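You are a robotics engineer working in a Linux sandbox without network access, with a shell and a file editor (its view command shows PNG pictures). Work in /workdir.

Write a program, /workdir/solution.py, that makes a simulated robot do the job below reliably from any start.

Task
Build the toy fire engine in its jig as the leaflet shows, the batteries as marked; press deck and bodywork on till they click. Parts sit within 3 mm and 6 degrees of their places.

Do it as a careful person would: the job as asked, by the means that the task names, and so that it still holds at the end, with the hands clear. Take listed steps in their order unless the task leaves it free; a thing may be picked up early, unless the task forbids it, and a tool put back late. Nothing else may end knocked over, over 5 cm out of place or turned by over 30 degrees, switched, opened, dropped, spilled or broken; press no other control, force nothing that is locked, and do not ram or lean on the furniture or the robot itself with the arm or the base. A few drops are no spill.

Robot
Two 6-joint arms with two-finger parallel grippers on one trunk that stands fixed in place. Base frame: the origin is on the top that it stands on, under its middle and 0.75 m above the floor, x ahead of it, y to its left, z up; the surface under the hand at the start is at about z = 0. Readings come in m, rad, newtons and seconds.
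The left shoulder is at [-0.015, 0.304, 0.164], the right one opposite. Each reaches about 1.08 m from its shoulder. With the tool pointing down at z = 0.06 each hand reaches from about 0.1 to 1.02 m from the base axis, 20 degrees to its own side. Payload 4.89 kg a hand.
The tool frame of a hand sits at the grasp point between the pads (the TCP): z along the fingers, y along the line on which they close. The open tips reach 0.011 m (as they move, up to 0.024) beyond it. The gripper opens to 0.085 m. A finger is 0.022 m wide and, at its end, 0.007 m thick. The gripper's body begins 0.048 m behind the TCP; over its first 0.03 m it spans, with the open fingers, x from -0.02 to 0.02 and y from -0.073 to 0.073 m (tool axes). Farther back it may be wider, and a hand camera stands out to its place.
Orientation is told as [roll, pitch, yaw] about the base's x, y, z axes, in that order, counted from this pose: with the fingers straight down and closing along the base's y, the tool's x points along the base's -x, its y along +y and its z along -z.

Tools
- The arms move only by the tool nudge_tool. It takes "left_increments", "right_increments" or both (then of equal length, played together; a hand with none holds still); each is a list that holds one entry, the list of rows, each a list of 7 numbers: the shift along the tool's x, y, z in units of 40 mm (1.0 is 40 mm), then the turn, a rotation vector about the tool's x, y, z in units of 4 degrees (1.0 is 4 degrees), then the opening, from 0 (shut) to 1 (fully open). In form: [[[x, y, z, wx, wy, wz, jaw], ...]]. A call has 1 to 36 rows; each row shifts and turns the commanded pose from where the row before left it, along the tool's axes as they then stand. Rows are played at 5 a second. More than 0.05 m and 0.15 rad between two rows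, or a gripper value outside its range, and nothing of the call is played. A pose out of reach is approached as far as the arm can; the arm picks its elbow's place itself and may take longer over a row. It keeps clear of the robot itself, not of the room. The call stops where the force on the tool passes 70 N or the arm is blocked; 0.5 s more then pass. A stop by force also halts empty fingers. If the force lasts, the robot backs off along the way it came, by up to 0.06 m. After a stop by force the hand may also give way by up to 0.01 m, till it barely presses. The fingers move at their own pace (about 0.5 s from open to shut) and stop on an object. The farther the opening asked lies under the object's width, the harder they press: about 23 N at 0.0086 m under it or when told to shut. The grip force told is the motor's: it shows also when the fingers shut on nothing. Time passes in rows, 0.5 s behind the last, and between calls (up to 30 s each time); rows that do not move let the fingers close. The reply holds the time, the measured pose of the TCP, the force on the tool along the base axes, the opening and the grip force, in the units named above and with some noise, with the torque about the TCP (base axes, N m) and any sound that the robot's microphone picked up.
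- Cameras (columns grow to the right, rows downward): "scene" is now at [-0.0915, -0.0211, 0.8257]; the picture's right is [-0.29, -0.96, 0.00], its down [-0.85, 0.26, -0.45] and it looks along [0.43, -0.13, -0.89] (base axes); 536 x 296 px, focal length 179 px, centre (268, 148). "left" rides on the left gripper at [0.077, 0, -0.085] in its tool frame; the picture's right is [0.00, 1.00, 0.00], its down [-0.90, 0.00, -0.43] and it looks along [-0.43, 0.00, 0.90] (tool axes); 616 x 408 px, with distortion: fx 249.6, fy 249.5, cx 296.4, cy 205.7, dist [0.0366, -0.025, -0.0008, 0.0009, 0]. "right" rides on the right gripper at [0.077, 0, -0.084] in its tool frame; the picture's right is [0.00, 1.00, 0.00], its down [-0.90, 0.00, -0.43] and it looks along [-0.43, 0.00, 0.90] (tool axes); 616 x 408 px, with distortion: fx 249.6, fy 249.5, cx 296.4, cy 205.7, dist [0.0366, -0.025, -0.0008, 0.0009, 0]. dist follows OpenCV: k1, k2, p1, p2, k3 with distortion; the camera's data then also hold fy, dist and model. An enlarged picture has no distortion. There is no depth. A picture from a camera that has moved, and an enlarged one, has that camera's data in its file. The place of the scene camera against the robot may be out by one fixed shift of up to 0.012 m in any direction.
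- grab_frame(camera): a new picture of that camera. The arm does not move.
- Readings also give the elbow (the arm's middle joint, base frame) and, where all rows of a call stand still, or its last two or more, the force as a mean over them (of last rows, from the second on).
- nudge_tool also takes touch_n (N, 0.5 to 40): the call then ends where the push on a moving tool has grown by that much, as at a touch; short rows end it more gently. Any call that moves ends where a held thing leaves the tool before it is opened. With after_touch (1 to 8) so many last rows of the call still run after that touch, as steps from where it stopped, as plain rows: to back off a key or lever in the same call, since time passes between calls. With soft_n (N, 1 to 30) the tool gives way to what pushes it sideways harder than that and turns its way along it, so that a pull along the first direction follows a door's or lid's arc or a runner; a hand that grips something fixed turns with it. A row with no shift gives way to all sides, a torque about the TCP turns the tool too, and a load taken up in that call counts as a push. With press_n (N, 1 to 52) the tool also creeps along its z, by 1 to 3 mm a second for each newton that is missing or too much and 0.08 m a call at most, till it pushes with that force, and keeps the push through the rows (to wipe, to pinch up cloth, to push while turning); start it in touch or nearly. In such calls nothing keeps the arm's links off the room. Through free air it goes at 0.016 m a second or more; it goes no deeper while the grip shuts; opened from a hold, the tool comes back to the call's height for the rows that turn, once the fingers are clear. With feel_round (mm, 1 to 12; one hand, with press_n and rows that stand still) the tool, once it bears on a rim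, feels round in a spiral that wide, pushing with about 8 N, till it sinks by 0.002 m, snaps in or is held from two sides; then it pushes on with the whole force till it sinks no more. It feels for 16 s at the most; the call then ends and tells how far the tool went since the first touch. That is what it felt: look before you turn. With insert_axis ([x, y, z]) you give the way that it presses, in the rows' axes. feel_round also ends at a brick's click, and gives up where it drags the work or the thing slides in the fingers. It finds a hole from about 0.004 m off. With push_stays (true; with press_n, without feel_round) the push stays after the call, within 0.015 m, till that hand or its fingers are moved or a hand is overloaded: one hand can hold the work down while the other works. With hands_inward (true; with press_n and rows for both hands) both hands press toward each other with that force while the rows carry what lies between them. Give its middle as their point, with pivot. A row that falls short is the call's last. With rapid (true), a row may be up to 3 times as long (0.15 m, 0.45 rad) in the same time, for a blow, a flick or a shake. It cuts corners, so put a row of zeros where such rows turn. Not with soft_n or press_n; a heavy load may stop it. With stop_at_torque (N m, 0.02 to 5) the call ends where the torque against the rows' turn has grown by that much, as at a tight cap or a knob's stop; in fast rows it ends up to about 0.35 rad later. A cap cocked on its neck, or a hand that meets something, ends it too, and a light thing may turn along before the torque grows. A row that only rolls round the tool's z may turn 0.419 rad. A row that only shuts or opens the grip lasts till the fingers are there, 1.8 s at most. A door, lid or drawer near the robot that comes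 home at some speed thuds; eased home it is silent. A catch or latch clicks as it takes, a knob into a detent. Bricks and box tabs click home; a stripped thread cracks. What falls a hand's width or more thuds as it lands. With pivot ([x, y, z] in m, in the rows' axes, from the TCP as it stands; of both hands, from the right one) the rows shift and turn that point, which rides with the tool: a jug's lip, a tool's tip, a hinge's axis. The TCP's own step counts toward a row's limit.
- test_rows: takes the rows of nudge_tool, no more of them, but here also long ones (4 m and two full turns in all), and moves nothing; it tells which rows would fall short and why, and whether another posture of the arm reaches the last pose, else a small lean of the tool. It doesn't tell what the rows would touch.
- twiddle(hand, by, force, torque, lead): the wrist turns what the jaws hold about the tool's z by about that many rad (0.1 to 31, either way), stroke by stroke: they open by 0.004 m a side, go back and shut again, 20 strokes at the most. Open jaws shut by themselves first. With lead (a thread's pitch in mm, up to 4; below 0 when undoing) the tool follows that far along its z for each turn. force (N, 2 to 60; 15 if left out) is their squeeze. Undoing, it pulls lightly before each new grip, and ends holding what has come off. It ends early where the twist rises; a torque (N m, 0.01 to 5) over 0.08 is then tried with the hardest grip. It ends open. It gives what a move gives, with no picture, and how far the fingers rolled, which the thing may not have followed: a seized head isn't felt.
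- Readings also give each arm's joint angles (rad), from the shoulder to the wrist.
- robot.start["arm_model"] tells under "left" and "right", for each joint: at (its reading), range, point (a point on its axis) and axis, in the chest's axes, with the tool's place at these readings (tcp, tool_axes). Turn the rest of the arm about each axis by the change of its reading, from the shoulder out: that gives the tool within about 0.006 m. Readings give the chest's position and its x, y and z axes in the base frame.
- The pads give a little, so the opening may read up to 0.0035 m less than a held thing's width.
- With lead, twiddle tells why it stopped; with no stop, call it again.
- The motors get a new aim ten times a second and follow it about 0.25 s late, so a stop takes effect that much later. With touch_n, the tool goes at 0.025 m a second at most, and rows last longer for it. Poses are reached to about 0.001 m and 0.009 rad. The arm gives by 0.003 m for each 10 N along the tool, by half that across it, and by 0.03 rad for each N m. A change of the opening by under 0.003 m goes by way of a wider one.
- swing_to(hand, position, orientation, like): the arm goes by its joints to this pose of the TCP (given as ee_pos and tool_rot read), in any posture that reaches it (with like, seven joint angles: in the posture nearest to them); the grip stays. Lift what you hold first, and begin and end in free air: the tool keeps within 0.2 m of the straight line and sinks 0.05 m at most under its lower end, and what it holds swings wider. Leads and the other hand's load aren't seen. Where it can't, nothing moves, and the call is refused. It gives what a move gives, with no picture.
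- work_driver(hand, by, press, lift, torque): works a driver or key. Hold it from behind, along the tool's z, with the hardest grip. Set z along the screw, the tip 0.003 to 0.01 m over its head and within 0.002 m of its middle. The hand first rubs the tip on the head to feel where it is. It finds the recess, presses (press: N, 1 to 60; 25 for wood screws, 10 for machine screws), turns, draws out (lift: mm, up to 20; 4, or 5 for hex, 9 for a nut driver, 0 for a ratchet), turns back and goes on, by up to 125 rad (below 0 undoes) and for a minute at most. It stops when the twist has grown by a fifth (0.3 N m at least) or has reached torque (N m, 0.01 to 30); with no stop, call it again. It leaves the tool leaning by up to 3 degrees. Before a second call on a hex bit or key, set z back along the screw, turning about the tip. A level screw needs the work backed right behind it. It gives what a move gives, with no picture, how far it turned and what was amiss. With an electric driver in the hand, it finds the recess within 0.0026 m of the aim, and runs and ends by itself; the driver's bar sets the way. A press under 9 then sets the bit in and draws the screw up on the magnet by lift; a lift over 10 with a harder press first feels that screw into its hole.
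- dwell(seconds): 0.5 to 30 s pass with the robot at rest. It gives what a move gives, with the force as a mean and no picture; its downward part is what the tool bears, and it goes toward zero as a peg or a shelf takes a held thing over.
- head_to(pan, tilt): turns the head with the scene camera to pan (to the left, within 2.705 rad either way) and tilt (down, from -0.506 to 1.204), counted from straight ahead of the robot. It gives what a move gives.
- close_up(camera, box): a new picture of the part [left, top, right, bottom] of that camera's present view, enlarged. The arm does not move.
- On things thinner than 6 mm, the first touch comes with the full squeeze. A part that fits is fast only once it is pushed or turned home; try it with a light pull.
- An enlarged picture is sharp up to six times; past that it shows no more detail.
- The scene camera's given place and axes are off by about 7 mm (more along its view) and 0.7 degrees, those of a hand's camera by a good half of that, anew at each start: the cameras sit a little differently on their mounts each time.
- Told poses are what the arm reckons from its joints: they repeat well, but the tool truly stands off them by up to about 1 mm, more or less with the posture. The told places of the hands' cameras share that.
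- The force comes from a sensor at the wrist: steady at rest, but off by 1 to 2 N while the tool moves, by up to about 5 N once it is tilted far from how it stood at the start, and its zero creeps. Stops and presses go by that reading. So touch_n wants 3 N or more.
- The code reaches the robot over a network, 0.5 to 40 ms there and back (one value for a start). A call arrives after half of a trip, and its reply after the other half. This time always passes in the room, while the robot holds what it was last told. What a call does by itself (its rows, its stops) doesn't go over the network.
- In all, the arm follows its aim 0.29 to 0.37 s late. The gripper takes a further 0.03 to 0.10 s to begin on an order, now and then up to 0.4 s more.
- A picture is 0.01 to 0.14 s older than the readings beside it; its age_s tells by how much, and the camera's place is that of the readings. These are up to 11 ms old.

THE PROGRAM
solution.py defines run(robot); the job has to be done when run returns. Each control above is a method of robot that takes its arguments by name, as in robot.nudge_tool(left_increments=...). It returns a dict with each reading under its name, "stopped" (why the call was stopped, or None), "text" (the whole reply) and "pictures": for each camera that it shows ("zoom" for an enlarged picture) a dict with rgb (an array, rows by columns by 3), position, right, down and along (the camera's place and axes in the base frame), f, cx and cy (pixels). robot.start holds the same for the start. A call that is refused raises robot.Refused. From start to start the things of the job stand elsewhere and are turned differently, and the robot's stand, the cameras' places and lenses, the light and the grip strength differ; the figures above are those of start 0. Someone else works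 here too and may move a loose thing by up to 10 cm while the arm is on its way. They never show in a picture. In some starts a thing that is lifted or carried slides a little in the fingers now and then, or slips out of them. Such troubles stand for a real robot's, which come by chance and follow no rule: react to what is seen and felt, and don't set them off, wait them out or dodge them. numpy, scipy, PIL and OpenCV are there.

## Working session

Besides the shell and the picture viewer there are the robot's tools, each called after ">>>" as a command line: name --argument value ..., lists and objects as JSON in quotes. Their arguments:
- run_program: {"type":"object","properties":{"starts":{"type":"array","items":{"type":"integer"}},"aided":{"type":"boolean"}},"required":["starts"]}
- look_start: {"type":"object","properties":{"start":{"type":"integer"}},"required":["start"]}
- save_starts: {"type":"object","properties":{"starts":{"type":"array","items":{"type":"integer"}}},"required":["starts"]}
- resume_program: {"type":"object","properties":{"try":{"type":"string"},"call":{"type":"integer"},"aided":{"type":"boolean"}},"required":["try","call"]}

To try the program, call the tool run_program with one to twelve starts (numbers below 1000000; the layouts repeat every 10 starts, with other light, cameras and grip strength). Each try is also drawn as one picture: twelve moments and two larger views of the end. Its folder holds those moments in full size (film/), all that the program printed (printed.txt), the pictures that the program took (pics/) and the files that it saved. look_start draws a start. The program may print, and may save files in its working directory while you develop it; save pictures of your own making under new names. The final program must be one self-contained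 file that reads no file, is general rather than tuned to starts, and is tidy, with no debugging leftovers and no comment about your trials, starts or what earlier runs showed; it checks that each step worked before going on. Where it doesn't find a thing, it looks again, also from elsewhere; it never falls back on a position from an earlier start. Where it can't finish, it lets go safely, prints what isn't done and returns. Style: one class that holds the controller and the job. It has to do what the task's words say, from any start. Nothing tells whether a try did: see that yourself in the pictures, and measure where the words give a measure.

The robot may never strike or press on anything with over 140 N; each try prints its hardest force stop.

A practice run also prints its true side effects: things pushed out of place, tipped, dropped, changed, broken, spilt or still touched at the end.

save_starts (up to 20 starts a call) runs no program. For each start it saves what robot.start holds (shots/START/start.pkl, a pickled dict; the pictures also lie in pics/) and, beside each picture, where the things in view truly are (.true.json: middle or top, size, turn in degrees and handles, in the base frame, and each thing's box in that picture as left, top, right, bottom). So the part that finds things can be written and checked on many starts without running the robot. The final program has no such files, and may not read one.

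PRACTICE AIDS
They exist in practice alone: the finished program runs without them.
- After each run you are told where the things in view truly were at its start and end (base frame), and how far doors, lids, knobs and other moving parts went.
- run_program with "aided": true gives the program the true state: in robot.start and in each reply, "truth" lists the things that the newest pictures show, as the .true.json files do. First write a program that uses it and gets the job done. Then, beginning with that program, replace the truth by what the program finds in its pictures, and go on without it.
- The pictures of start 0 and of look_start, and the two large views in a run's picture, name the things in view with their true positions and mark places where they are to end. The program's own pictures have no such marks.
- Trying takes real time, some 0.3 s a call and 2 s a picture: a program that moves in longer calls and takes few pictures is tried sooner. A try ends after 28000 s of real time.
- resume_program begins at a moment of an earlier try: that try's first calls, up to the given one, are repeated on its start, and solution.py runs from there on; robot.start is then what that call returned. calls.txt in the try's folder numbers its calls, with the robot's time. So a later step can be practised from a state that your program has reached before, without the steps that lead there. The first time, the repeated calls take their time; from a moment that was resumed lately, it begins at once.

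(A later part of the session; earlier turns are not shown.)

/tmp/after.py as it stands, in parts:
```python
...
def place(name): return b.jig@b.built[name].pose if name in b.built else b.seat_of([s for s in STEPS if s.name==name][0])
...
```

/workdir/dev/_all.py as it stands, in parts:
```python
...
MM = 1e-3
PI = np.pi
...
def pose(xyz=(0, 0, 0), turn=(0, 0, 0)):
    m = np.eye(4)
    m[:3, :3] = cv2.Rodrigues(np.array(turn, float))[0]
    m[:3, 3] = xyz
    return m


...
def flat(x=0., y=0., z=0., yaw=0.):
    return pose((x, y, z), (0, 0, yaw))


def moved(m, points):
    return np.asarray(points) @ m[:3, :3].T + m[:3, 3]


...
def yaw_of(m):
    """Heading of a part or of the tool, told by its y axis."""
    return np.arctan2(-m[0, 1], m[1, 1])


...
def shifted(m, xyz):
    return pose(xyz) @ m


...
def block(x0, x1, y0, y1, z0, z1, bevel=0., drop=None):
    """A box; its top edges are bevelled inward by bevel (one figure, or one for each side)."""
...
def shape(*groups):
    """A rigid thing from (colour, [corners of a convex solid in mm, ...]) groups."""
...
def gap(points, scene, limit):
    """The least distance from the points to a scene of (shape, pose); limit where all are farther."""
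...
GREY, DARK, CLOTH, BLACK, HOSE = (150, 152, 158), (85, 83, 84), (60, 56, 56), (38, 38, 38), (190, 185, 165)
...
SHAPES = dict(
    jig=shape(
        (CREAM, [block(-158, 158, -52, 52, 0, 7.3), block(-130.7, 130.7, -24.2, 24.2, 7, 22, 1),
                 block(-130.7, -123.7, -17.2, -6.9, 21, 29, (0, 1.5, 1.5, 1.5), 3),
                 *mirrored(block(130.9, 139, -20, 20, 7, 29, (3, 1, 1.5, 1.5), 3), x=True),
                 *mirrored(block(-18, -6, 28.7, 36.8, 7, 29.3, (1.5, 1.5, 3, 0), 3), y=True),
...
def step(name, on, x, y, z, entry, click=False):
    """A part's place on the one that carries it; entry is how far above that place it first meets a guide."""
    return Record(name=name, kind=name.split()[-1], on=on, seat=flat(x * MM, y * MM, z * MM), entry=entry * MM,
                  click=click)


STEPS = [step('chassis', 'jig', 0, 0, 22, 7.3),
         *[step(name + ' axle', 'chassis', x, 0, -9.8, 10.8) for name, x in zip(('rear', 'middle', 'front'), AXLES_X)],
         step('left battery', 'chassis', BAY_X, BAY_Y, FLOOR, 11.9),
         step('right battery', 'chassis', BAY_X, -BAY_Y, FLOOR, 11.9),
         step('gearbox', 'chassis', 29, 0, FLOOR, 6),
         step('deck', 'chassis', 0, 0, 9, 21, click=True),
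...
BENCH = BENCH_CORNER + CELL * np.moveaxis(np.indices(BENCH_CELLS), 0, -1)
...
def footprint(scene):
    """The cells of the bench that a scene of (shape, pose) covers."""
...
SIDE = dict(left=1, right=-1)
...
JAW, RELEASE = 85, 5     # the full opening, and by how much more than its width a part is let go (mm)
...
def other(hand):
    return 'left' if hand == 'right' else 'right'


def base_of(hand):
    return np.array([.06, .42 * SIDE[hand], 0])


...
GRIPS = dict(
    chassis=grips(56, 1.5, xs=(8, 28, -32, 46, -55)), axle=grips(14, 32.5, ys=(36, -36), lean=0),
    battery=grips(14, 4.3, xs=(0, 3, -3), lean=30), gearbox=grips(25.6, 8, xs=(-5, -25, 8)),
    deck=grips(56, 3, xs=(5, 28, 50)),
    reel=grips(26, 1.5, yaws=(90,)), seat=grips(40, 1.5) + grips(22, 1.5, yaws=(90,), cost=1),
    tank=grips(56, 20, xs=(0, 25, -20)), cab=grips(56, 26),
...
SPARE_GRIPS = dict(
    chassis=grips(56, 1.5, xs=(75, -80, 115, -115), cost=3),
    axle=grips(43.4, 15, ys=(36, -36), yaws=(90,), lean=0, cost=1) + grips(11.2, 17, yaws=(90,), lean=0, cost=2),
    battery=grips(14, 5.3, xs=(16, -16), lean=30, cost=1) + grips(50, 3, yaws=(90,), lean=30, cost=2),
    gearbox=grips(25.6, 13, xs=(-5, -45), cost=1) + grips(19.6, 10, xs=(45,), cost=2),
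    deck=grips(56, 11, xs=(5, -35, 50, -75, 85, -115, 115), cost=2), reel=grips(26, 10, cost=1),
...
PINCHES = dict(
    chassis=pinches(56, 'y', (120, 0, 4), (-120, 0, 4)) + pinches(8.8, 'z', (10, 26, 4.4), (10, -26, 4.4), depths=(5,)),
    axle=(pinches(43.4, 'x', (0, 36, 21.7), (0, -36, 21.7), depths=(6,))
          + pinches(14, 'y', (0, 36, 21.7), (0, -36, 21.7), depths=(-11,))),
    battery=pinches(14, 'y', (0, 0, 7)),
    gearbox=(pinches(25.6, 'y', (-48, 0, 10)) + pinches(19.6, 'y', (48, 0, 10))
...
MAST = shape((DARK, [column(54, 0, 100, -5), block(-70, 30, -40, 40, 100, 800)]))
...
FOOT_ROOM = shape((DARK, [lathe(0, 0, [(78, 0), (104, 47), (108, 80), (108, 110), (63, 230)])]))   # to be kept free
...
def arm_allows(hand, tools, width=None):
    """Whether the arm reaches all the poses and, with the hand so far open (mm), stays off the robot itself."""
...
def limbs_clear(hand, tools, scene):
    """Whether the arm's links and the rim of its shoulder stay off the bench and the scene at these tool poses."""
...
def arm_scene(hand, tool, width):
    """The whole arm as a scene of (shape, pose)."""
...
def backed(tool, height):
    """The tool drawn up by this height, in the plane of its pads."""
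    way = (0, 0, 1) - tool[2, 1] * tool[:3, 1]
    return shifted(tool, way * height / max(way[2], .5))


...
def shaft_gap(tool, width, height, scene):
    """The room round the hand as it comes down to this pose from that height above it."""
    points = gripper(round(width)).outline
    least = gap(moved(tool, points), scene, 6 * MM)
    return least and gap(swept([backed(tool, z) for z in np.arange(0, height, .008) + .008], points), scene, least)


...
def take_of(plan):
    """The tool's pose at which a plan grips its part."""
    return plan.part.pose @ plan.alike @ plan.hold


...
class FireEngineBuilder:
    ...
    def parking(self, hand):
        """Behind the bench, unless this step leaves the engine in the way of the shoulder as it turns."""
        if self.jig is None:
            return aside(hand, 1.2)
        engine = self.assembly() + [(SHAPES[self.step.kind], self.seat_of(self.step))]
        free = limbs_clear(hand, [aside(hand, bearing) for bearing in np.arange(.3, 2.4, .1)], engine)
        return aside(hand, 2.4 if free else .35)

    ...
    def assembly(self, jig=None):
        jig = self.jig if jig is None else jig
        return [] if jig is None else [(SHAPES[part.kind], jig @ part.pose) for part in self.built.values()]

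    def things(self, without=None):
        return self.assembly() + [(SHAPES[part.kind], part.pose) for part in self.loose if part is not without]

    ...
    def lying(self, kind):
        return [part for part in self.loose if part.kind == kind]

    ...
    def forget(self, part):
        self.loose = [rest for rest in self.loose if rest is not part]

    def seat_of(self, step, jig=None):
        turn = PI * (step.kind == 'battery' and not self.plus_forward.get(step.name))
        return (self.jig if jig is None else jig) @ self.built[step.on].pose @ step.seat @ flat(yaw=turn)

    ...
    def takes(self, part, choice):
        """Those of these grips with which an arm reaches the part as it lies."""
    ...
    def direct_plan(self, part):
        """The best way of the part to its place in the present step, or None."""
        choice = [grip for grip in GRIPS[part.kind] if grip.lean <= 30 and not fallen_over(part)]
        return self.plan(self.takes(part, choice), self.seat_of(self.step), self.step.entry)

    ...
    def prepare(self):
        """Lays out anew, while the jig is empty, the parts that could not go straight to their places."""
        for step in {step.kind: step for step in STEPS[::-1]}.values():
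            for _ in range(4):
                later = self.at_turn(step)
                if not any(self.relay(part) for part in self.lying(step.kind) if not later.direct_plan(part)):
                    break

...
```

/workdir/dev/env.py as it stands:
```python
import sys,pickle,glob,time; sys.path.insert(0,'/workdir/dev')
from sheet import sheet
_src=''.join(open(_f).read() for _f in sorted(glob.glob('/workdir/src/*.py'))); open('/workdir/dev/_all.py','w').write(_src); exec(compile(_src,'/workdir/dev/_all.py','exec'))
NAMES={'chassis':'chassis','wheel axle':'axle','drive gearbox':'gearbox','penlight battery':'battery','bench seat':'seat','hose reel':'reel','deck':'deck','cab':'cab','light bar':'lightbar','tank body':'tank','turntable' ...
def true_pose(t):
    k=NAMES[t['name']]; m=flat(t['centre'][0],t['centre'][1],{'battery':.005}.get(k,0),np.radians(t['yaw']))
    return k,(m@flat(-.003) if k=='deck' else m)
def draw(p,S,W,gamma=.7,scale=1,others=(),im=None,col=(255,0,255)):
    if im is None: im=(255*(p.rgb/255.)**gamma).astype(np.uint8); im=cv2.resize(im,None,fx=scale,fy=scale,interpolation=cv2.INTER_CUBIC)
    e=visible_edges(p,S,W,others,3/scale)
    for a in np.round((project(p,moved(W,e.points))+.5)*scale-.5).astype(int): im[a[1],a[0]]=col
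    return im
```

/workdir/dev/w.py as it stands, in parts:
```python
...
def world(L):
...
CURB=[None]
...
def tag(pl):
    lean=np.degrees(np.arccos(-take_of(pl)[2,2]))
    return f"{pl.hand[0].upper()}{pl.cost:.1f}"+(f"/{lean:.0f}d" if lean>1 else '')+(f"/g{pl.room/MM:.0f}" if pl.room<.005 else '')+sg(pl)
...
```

View /tmp/tt.png

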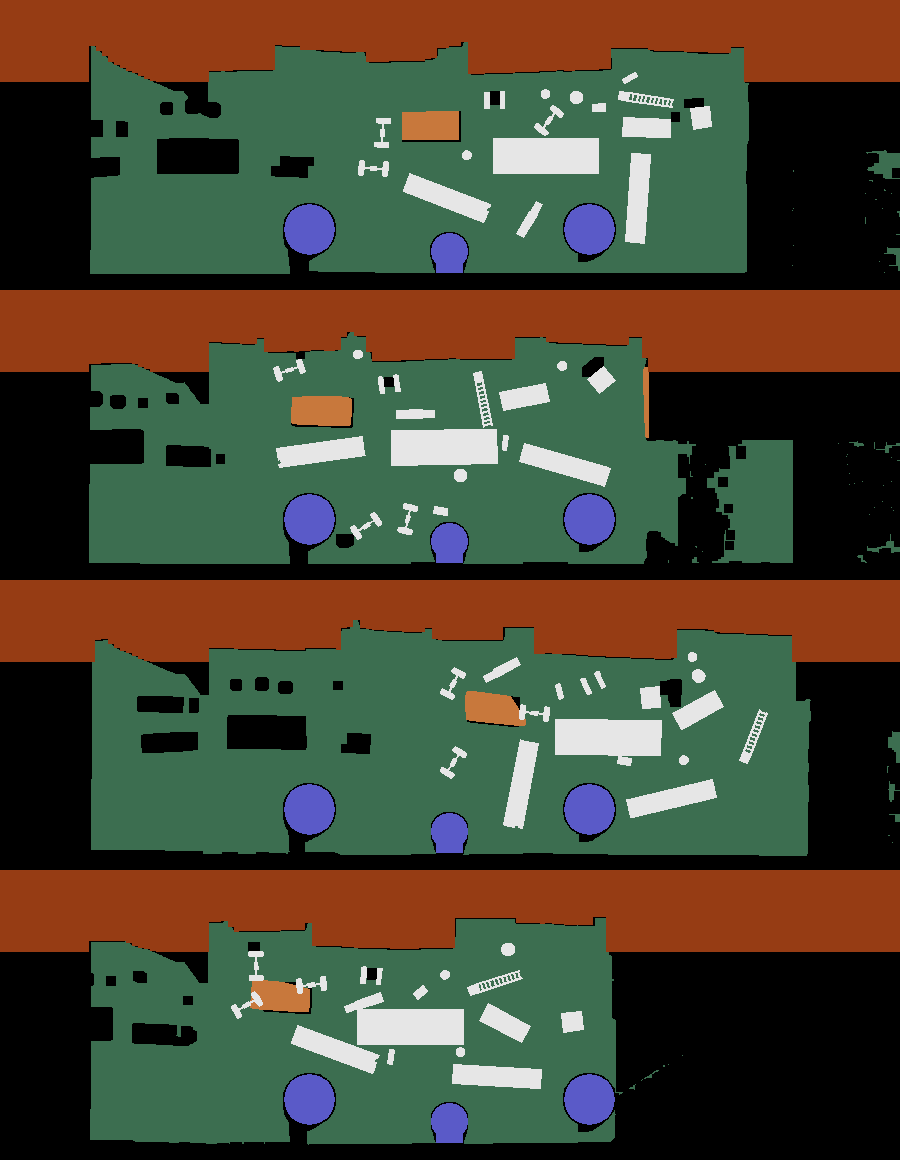

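```bash
cd /workdir; export OMP_NUM_THREADS=1 OPENBLAS_NUM_THREADS=1; cat > dev/rand.py <<'E'
exec(open('/workdir/dev/w.py').read())
import signal
BOX=dict(chassis=(.08,.3,.14,.42),axle=(.04,.51,-.03,.53),gearbox=(.08,.49,0,.33),seat=(.08,.52,-.35,.32),reel=(.08,.555,-.37,.32),deck=(.08,.37,-.42,-.17),
  cab=(.1,.49,-.5,-.07),lightbar=(.08,.52,-.3,.2),tank=(.08,.52,-.38,-.18),turntable=(.1,.52,-.45,.05),ladder=(.1,.5,-.45,.02))
def rworld(seed):
    rng=np.random.default_rng(seed); b=world(int(rng.integers(10))); y=-.58+.1*(seed%8); dy=y-b.jig[1,3]
    b.jig=flat(.275,y,0,-PI/2); b.fixed=shape((GREY,[(s.corners+(0,dy,0))/MM for s in b.fixed.solids]))
    b.vacant=(BENCH[...,0]>-.05)&(BENCH[...,0]<.53)&(np.abs(BENCH[...,1]-y)<.59)&~footprint([(b.fixed,flat())])
    b.active='right' if y<0 else 'left'; b.mount={b.active:flat()}
    low=shape((GREY,[s.corners/MM for s in b.fixed.solids if s.corners[:,2].max()<.1]+[block(560,800,-1500,1500,0,100)]))
    while True:
        P=[Record(kind=p.kind,pose=shifted(p.pose,(0,dy,0)),barred=[],sure=True) for p in b.loose if p.kind=='battery']
        for k in 'deck chassis tank ladder gearbox cab axle axle axle seat lightbar turntable reel reel'.split():
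            for _ in range(400):
                x0,x1,y0,y1=BOX[k]; W=flat(rng.uniform(x0,x1),y+rng.uniform(y0,y1),0,rng.uniform(-PI,PI)); o=moved(W,SHAPES[k].outline)*(1,1,0)+(0,0,.004)
                if (gap(o,[(SHAPES[q.kind],flat(*q.pose[:2,3],0,yaw_of(q.pose))) for q in P],.03)>=.02 and all(gap(moved(q.pose,SHAPES[q.kind].outline)*(1,1,0)+(0,0,.004),[(SHAPES[k],W)],.03)>=.02 for q in P)
                    and gap(o,b.assembly(),.01)>.003 and gap(o,[(MAST,flat())],.03)>.022 and gap(o,[(low,flat())],.01)>.003 and o[:,0].min()>-.035
                    and min(norm((o-base_of(h))[:,:2],axis=1).min() for h in SIDE)>.088 and np.abs(o[:,1]-y).max()<.58 and o[:,0].max()<.55):
                    P.append(Record(kind=k,pose=W,barred=[],sure=True)); break
            else: break
        else: break
    b.loose=P; return b
def sim2(b):
    """the real flow of prepare/put_on with instant, perfect handling"""
    out=[]; CURB[0]=b
    def pick(pl): b.active=pl.hand; b.mount[pl.hand]=flat(); b.last=pl; b.tag=tag(pl); return True
    def set_down(pl,place): out.append(f"[{pl.part.kind[:3]}>{b.tag}{'*' if pl.lie[2,2]<.999 else ''}]"); pl.part.pose=flat(*place[:2,3],0,yaw_of(place)); return True
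    def fit_in(pl): pick(pl); out.append(b.step.kind[:3]+':'+b.tag); return True
    def finish(part): b.forget(part); b.built[b.step.name]=Record(kind=b.step.kind,pose=b.seat_of(b.step,flat())); return True
    b.pick,b.carry,b.set_down,b.fit_in,b.finish,b.find_again,b.survey=pick,lambda pl:True,set_down,fit_in,finish,lambda p:None,lambda:(_ for _ in ()).throw(TimeoutError('stuck'))
    try: b.prepare(); out.append('|'); ok=all(map(b.put_on,STEPS))
    except TimeoutError as e: ok=False; out.append(f'{e} {b.step.name} {[(np.round(p.pose[:2,3],2).tolist(),round(np.degrees(yaw_of(p.pose)))) for p in b.lying(b.step.kind)]}')
    return ok,' '.join(out)
def alarm(*a): raise TimeoutError('timeout')
if __name__=='__main__':
    signal.signal(signal.SIGALRM,alarm)
    for seed in range(*map(int,sys.argv[1:4])):
        b=rworld(seed); t0=time.time(); signal.alarm(400); r=sim2(b); signal.alarm(0); print(seed,'y%.2f'%b.jig[1,3],'%.0fs'%(time.time()-t0),*r,flush=True)
E
(timeout 1500 python dev/rand.py 0 16 2 > /tmp/r0.txt 2>&1 & timeout 1500 python dev/rand.py 1 16 2 > /tmp/r1.txt 2>&1; wait); cat /tmp/r0.txt /tmp/r1.txt
```

```text
0 y-0.58 18s False [gea>R1.6] | cha:R1.0 axl:R0.2 axl:R0.2 axl:R1.0/15d bat:R0.8 bat:R1.7/10d gea:R0.4 dec:R0.3 ree:R0.4 ree:R1.1/10d sea:R0.7 tan:R0.7 cab:R0.1 tur:R1.4/10d stuck lightbar [([0.13, -0.52], 154)]
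2 y-0.38 17s True [ree>R4.2/20d] | cha:R3.2/10d axl:R0.3 axl:R0.3 axl:R0.2 bat:R0.7 bat:R1.1 gea:R2.5/10d dec:R2.1/10d/s18 ree:R0.0 ree:R0.0 sea:R1.4/10d tan:R0.4 cab:R1.6/10d tur:R1.1 lig:R2.7/10d/g3 lad:R0.3
4 y-0.18 400s False timeout chassis [([0.12, 0.2], 16)]
6 y0.02 17s True [dec>L4.6/10d] [cha>R9.2/10d] | cha:L3.3/10d axl:L0.5 axl:L0.5 axl:L0.5 bat:L0.3 bat:L1.2 gea:L1.5 dec:L2.0/g3 ree:L0.4 ree:L1.1/g4 sea:L0.6 tan:L0.3 cab:L0.2 tur:L0.5 lig:L4.0/20d/g2 lad:L0.6
8 y-0.58 33s False [cha>L3.2] | cha:R2.0 axl:R0.3 axl:R0.6 axl:R0.9 bat:R0.9 bat:R1.7/10d gea:R1.4/10d dec:R0.7 ree:R0.3 stuck right reel [([0.52, -0.44], -26)]
10 y-0.38 13s True [gea>L3.2] | cha:L1.9/10d axl:L0.1 axl:L0.3 axl:R1.7 bat:R0.7 bat:R1.0 gea:R2.2/10d dec:R2.1/10d/s18 ree:R0.0 ree:R0.3 sea:R1.4/10d tan:R0.6 cab:R1.7/10d tur:R0.4 lig:R2.2/10d lad:R0.3
12 y-0.18 16s True [ree>R4.9/20d/g3] | cha:R0.5 axl:R0.2 axl:R0.3 axl:R0.4 bat:R0.5 bat:R0.4 gea:R0.6 dec:R0.4 ree:R0.2 ree:R0.2 sea:R0.5 tan:R3.7/20d cab:R0.4 tur:R0.6 lig:R0.0 lad:R0.7
14 y0.02 60s True [ree>L6.9/30d/g1] | cha:L3.6/10d axl:L0.2 axl:L0.4 axl:L5.2/30d/s7 bat:L0.3 bat:L0.5 gea:L2.9/20d dec:L0.6 ree:L0.1 ree:L0.3 sea:L0.5 tan:L0.5 cab:L0.8 tur:L1.9/10d lig:L1.3/10d lad:L3.0/20d
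1 y-0.48 104s True [lad>R0.3] [ree>R3.7/20d] [cha>R1.2/10d/s17] | cha:R4.0/10d/s10 axl:R0.3 axl:R0.4 axl:R0.4 bat:R0.9 [bat>R0.3] bat:L7.2/30d gea:R2.4 dec:R4.3/s7 ree:R0.3 ree:R1.0/10d sea:R0.2 tan:R1.4/10d cab:R4.5/30d tur:R0.7 lig:R0.3 lad:R1.1/10d
3 y-0.28 131s False [dec>R3.5/20d] | cha:R0.9 axl:R0.2 axl:R0.3 axl:R0.7 bat:R0.5 bat:R0.3 gea:R0.9 dec:R0.7 ree:R0.1 ree:R3.0/20d sea:R0.5 tan:R0.5 cab:R0.5 tur:R4.5/30d lig:R0.2 stuck ladder [([0.18, -0.43], -73)]
5 y-0.08 34s False [tan>R4.9/40d] | cha:R1.1 axl:R0.9/15d axl:R1.4/15d axl:R1.3/15d bat:R0.6 bat:R0.3 gea:R0.3 dec:R0.7 ree:R0.2 stuck right reel [([0.08, -0.32], -57)]
7 y0.12 48s False | cha:L2.9/20d axl:L0.3 axl:L0.4 axl:L1.0 bat:L0.3 bat:L0.5 gea:L0.2 dec:L0.4 ree:L0.9/10d stuck right reel [([0.53, 0.15], -58)]
9 y-0.48 115s True [ree>R7.2/30d/g4] | cha:R3.5/10d/s10 axl:R0.3 axl:R0.3 axl:R0.4 bat:R0.9 [bat>R0.4] bat:L7.0/30d gea:R2.2 dec:R4.4/s7 ree:R0.3 ree:R0.9/10d sea:R0.6 tan:R1.8/10d cab:R0.2 tur:R0.5 lig:R4.5/30d lad:R0.9
11 y-0.28 26s True [lad>R0.2] [sea>R6.1/20d/g3] [ree>R6.7/40d/g5] | cha:R0.9 axl:R0.2 axl:R0.3 axl:R0.3 bat:R0.5 bat:R0.4 gea:R1.8/10d dec:R2.5/20d ree:R0.1 ree:R0.2 sea:R0.6 tan:R0.6 cab:R0.5 tur:R1.0 lig:R0.4 lad:R2.2/20d
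13 y-0.08 13s True | cha:R1.4 axl:R0.2 axl:R0.9/15d axl:R2.7/30d bat:R0.6 bat:R0.3 gea:R0.4 dec:L4.1/10d ree:L0.2 ree:L1.5/10d sea:L1.4/10d tan:R2.3 cab:R0.6 tur:R0.6 lig:R0.4 lad:R2.4/10d
15 y0.12 52s False | cha:L1.7/10d axl:L0.3 axl:L0.4 axl:L1.1/15d bat:L0.3 bat:L0.5 gea:R4.8/10d dec:R0.2 ree:R0.6/g5 stuck right reel [([0.54, -0.08], -98)]
```

```bash
cd /workdir; export OMP_NUM_THREADS=1 OPENBLAS_NUM_THREADS=1; cat > dev/why.py <<'E'
__name__='x'
exec(open('/workdir/dev/rand.py').read())
import collections
def why(b,part):
    k=part.kind; T=b.takes(part,GRIPS[k]+SPARE_GRIPS[k]+PINCHES[k]); C=collections.Counter(); good=[]
    named=[('things',b.things(part)),('fixed',[(b.fixed,flat())]),('mast',[(MAST,flat())]),('foot',[(FOOT_ROOM,pose(base_of(h))) for h in SIDE])]
    for pl in T[::max(1,len(T)//400)]:
        take=take_of(pl); tools=[take,backed(take,pl.rise)]; r=[]
        if not all(arm_allows(pl.hand,tools,w) for w in (pl.opening,pl.width)): r.append('allows')
        if shaft_gap(take,pl.opening,.03,[(SHAPES[k],part.pose)])<2*MM: r.append('self')
        for n,sc in named+[('idle',arm_scene(other(pl.hand),b.parking(other(pl.hand)),JAW))]:
            if not limbs_clear(pl.hand,tools,sc): r.append('limb-'+n)
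            if min(shaft_gap(take,pl.opening,pl.rise,sc),shaft_gap(take,pl.width,.03,sc))<=1.2*MM: r.append(n)
        C[pl.hand[0],*r]+=1
        if not r: good.append(pl)
    print('  takes',len(T),sorted(C.items(),key=lambda e:len(e[0]))[:9],'good',[(p.hand[0],p.width,round(np.degrees(np.arccos(-take_of(p)[2,2])))) for p in good[:6]],len(good))
for a in sys.argv[1:]:
    seed,kind=a.split(':')[:2]; b=rworld(int(seed))
    for p in b.lying(kind):
        o=moved(p.pose,SHAPES[kind].outline)
        if len(b.lying(kind))>1 and b.direct_plan(p) if False else False: continue
        print(seed,kind,np.round(p.pose[:2,3],3),'foot',round(min(norm((o-base_of(h))[:,:2],axis=1).min() for h in SIDE)/MM),'fixed',round(gap(o,[(b.fixed,flat())],.2)/MM),'things',round(gap(o,b.things(p),.2)/MM)); why(b,p)
E
timeout 550 python dev/why.py 0:lightbar 4:chassis 8:reel 3:ladder 5:reel 7:reel 15:reel
```

```text
0 lightbar [ 0.131 -0.515] foot 104 fixed 200 things 22
  takes 304 [(('r', 'allows', 'foot'), 22), (('r', 'things', 'foot'), 24), (('l', 'limb-mast', 'foot', 'idle'), 72), (('r', 'allows', 'things', 'foot'), 18), (('r', 'allows', 'limb-foot', 'foot'), 8), (('l', 'limb-mast', 'limb-foot', 'foot', 'idle'), 24), (('l', 'things', 'limb-mast', 'foot', 'idle'), 8), (('l', 'limb-mast', 'limb-foot', 'foot', 'limb-idle', 'idle'), 120), (('l', 'things', 'limb-mast', 'limb-foot', 'foot', 'limb-idle', 'idle'), 8)] good [] 0
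4 chassis [0.118 0.204] foot 196 fixed 70 things 26
  takes 692 [(('l',), 150), (('r',), 268), (('l', 'allows'), 48), (('l', 'limb-foot'), 2), (('l', 'things'), 4), (('r', 'limb-mast'), 157), (('r', 'self'), 8), (('r', 'things'), 4), (('l', 'allows', 'limb-foot'), 2)] good [('l', 56, 50), ('l', 56, 50), ('l', 56, 40), ('l', 56, 40), ('l', 56, 50), ('l', 56, 50)] 418
8 reel [ 0.524 -0.437] foot 452 fixed 0 things 50
  takes 2460 [(('l', 'fixed'), 29), (('r', 'fixed'), 134), (('l', 'limb-fixed', 'fixed'), 30), (('r', 'limb-fixed', 'fixed'), 199), (('r', 'fixed', 'limb-foot'), 6), (('r', 'limb-things', 'fixed'), 1), (('r', 'things', 'fixed'), 3), (('l', 'limb-things', 'limb-fixed', 'fixed'), 2), (('r', 'allows', 'limb-fixed', 'fixed'), 6)] good [] 0
8 reel [ 0.449 -0.426] foot 376 fixed 63 things 50
  takes 2716 [(('l',), 72), (('r',), 227), (('l', 'limb-mast'), 17), (('l', 'limb-fixed'), 13), (('l', 'fixed'), 1), (('r', 'limb-fixed'), 6), (('r', 'fixed'), 14), (('r', 'allows'), 6), (('l', 'limb-fixed', 'fixed'), 16)] good [('l', 26, 50), ('l', 26, 20), ('l', 26, 20), ('l', 26, 40), ('l', 26, 10), ('l', 26, 30)] 299
3 ladder [ 0.183 -0.434] foot 100 fixed 200 things 24
  takes 166 [(('r',), 8), (('r', 'allows'), 12), (('l', 'limb-mast', 'foot'), 17), (('r', 'allows', 'foot'), 14), (('r', 'allows', 'limb-foot'), 2), (('l', 'limb-mast', 'foot', 'idle'), 43), (('l', 'limb-mast', 'foot', 'limb-idle', 'idle'), 10), (('l', 'things', 'limb-mast', 'foot', 'idle'), 4), (('l', 'limb-mast', 'limb-foot', 'foot', 'limb-idle', 'idle'), 54)] good [('r', 26, 50), ('r', 26, 50), ('r', 26, 40), ('r', 26, 40), ('r', 26, 50), ('r', 26, 50)] 8
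5 reel [ 0.33  -0.272] foot 295 fixed 194 things 20
  takes 3580 [(('l',), 51), (('r',), 41), (('l', 'things'), 126), (('l', 'limb-mast'), 25), (('r', 'things'), 159), (('r', 'allows'), 3), (('l', 'things', 'limb-mast'), 18), (('l', 'things', 'limb-fixed'), 3), (('r', 'things', 'fixed'), 2)] good [('l', 26, 20), ('l', 26, 20), ('l', 26, 10), ('l', 26, 0), ('l', 26, 0), ('l', 26, 40)] 92
5 reel [ 0.081 -0.315] foot 94 fixed 200 things 123
  takes 2348 [(('l', 'foot'), 85), (('r', 'foot'), 14), (('l', 'foot', 'idle'), 55), (('l', 'limb-mast', 'foot'), 25), (('l', 'things', 'foot'), 4), (('l', 'limb-foot', 'foot'), 2), (('r', 'allows', 'foot'), 40), (('r', 'things', 'foot'), 3), (('l', 'allows', 'limb-mast', 'foot'), 9)] good [] 0
7 reel [0.53  0.146] foot 532 fixed 0 things 111
  takes 4176 [(('l', 'fixed'), 84), (('r', 'fixed'), 70), (('l', 'limb-fixed', 'fixed'), 137), (('l', 'things', 'fixed'), 1), (('l', 'allows', 'fixed'), 1), (('r', 'limb-fixed', 'fixed'), 119), (('r', 'allows', 'fixed'), 2), (('r', 'limb-things', 'fixed'), 2), (('l', 'limb-things', 'limb-fixed', 'fixed', 'limb-mast', 'limb-foot', 'limb-idle'), 1)] good [] 0
7 reel [ 0.518 -0.203] foot 494 fixed 30 things 74
  takes 4032 [(('l',), 70), (('r',), 76), (('l', 'things'), 1), (('l', 'limb-fixed'), 23), (('l', 'fixed'), 2), (('l', 'limb-things'), 1), (('l', 'allows'), 1), (('r', 'fixed'), 46), (('r', 'things'), 4)] good [('l', 26, 40), ('l', 26, 50), ('l', 26, 50), ('l', 26, 30), ('l', 26, 20), ('l', 26, 10)] 146
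15 reel [0.345 0.024] foot 475 fixed 164 things 5
  takes 4352 [(('l',), 93), (('r',), 110), (('l', 'things'), 105), (('r', 'things'), 94), (('r', 'limb-things'), 1), (('l', 'limb-fixed', 'fixed'), 12), (('l', 'allows', 'things'), 2), (('r', 'limb-fixed', 'fixed'), 10), (('r', 'limb-things', 'things'), 5)] good [('l', 26, 20), ('l', 26, 30), ('l', 26, 30), ('l', 26, 20), ('l', 26, 30), ('l', 26, 20)] 203
15 reel [ 0.536 -0.078] foot 574 fixed 0 things 66
  takes 4164 [(('l', 'fixed'), 71), (('l', 'allows'), 1), (('r', 'fixed'), 79), (('l', 'limb-fixed', 'fixed'), 127), (('l', 'things', 'fixed'), 4), (('l', 'allows', 'fixed'), 2), (('r', 'limb-fixed', 'fixed'), 123), (('r', 'allows', 'fixed'), 2), (('r', 'limb-things', 'fixed'), 3)] good [] 0
```

```bash
cd /workdir; ls; wc -l src/*.py; ls runs | tail -20
```

```text
dev
final_v1.py
pics
runs
shots
solution.py
src
src_bak1
src_bak2
src_bak3
src_bak4
src_bak5
src_bak6
start0
   154 src/a_geom.py
   144 src/b_parts.py
   192 src/c_vision.py
   287 src/d_find.py
   324 src/e_arm.py
   460 src/f_job.py
   340 src/g_do.py
  1901 total
027_start142
027_start143
027_start144
027_start145
027_start146
027_start147
027_start148
027_start149
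028_start148
029_start150
029_start151
029_start152
029_start153
029_start154
029_start155
029_start156
029_start157
029_start158
029_start159
state_000.pkl
```

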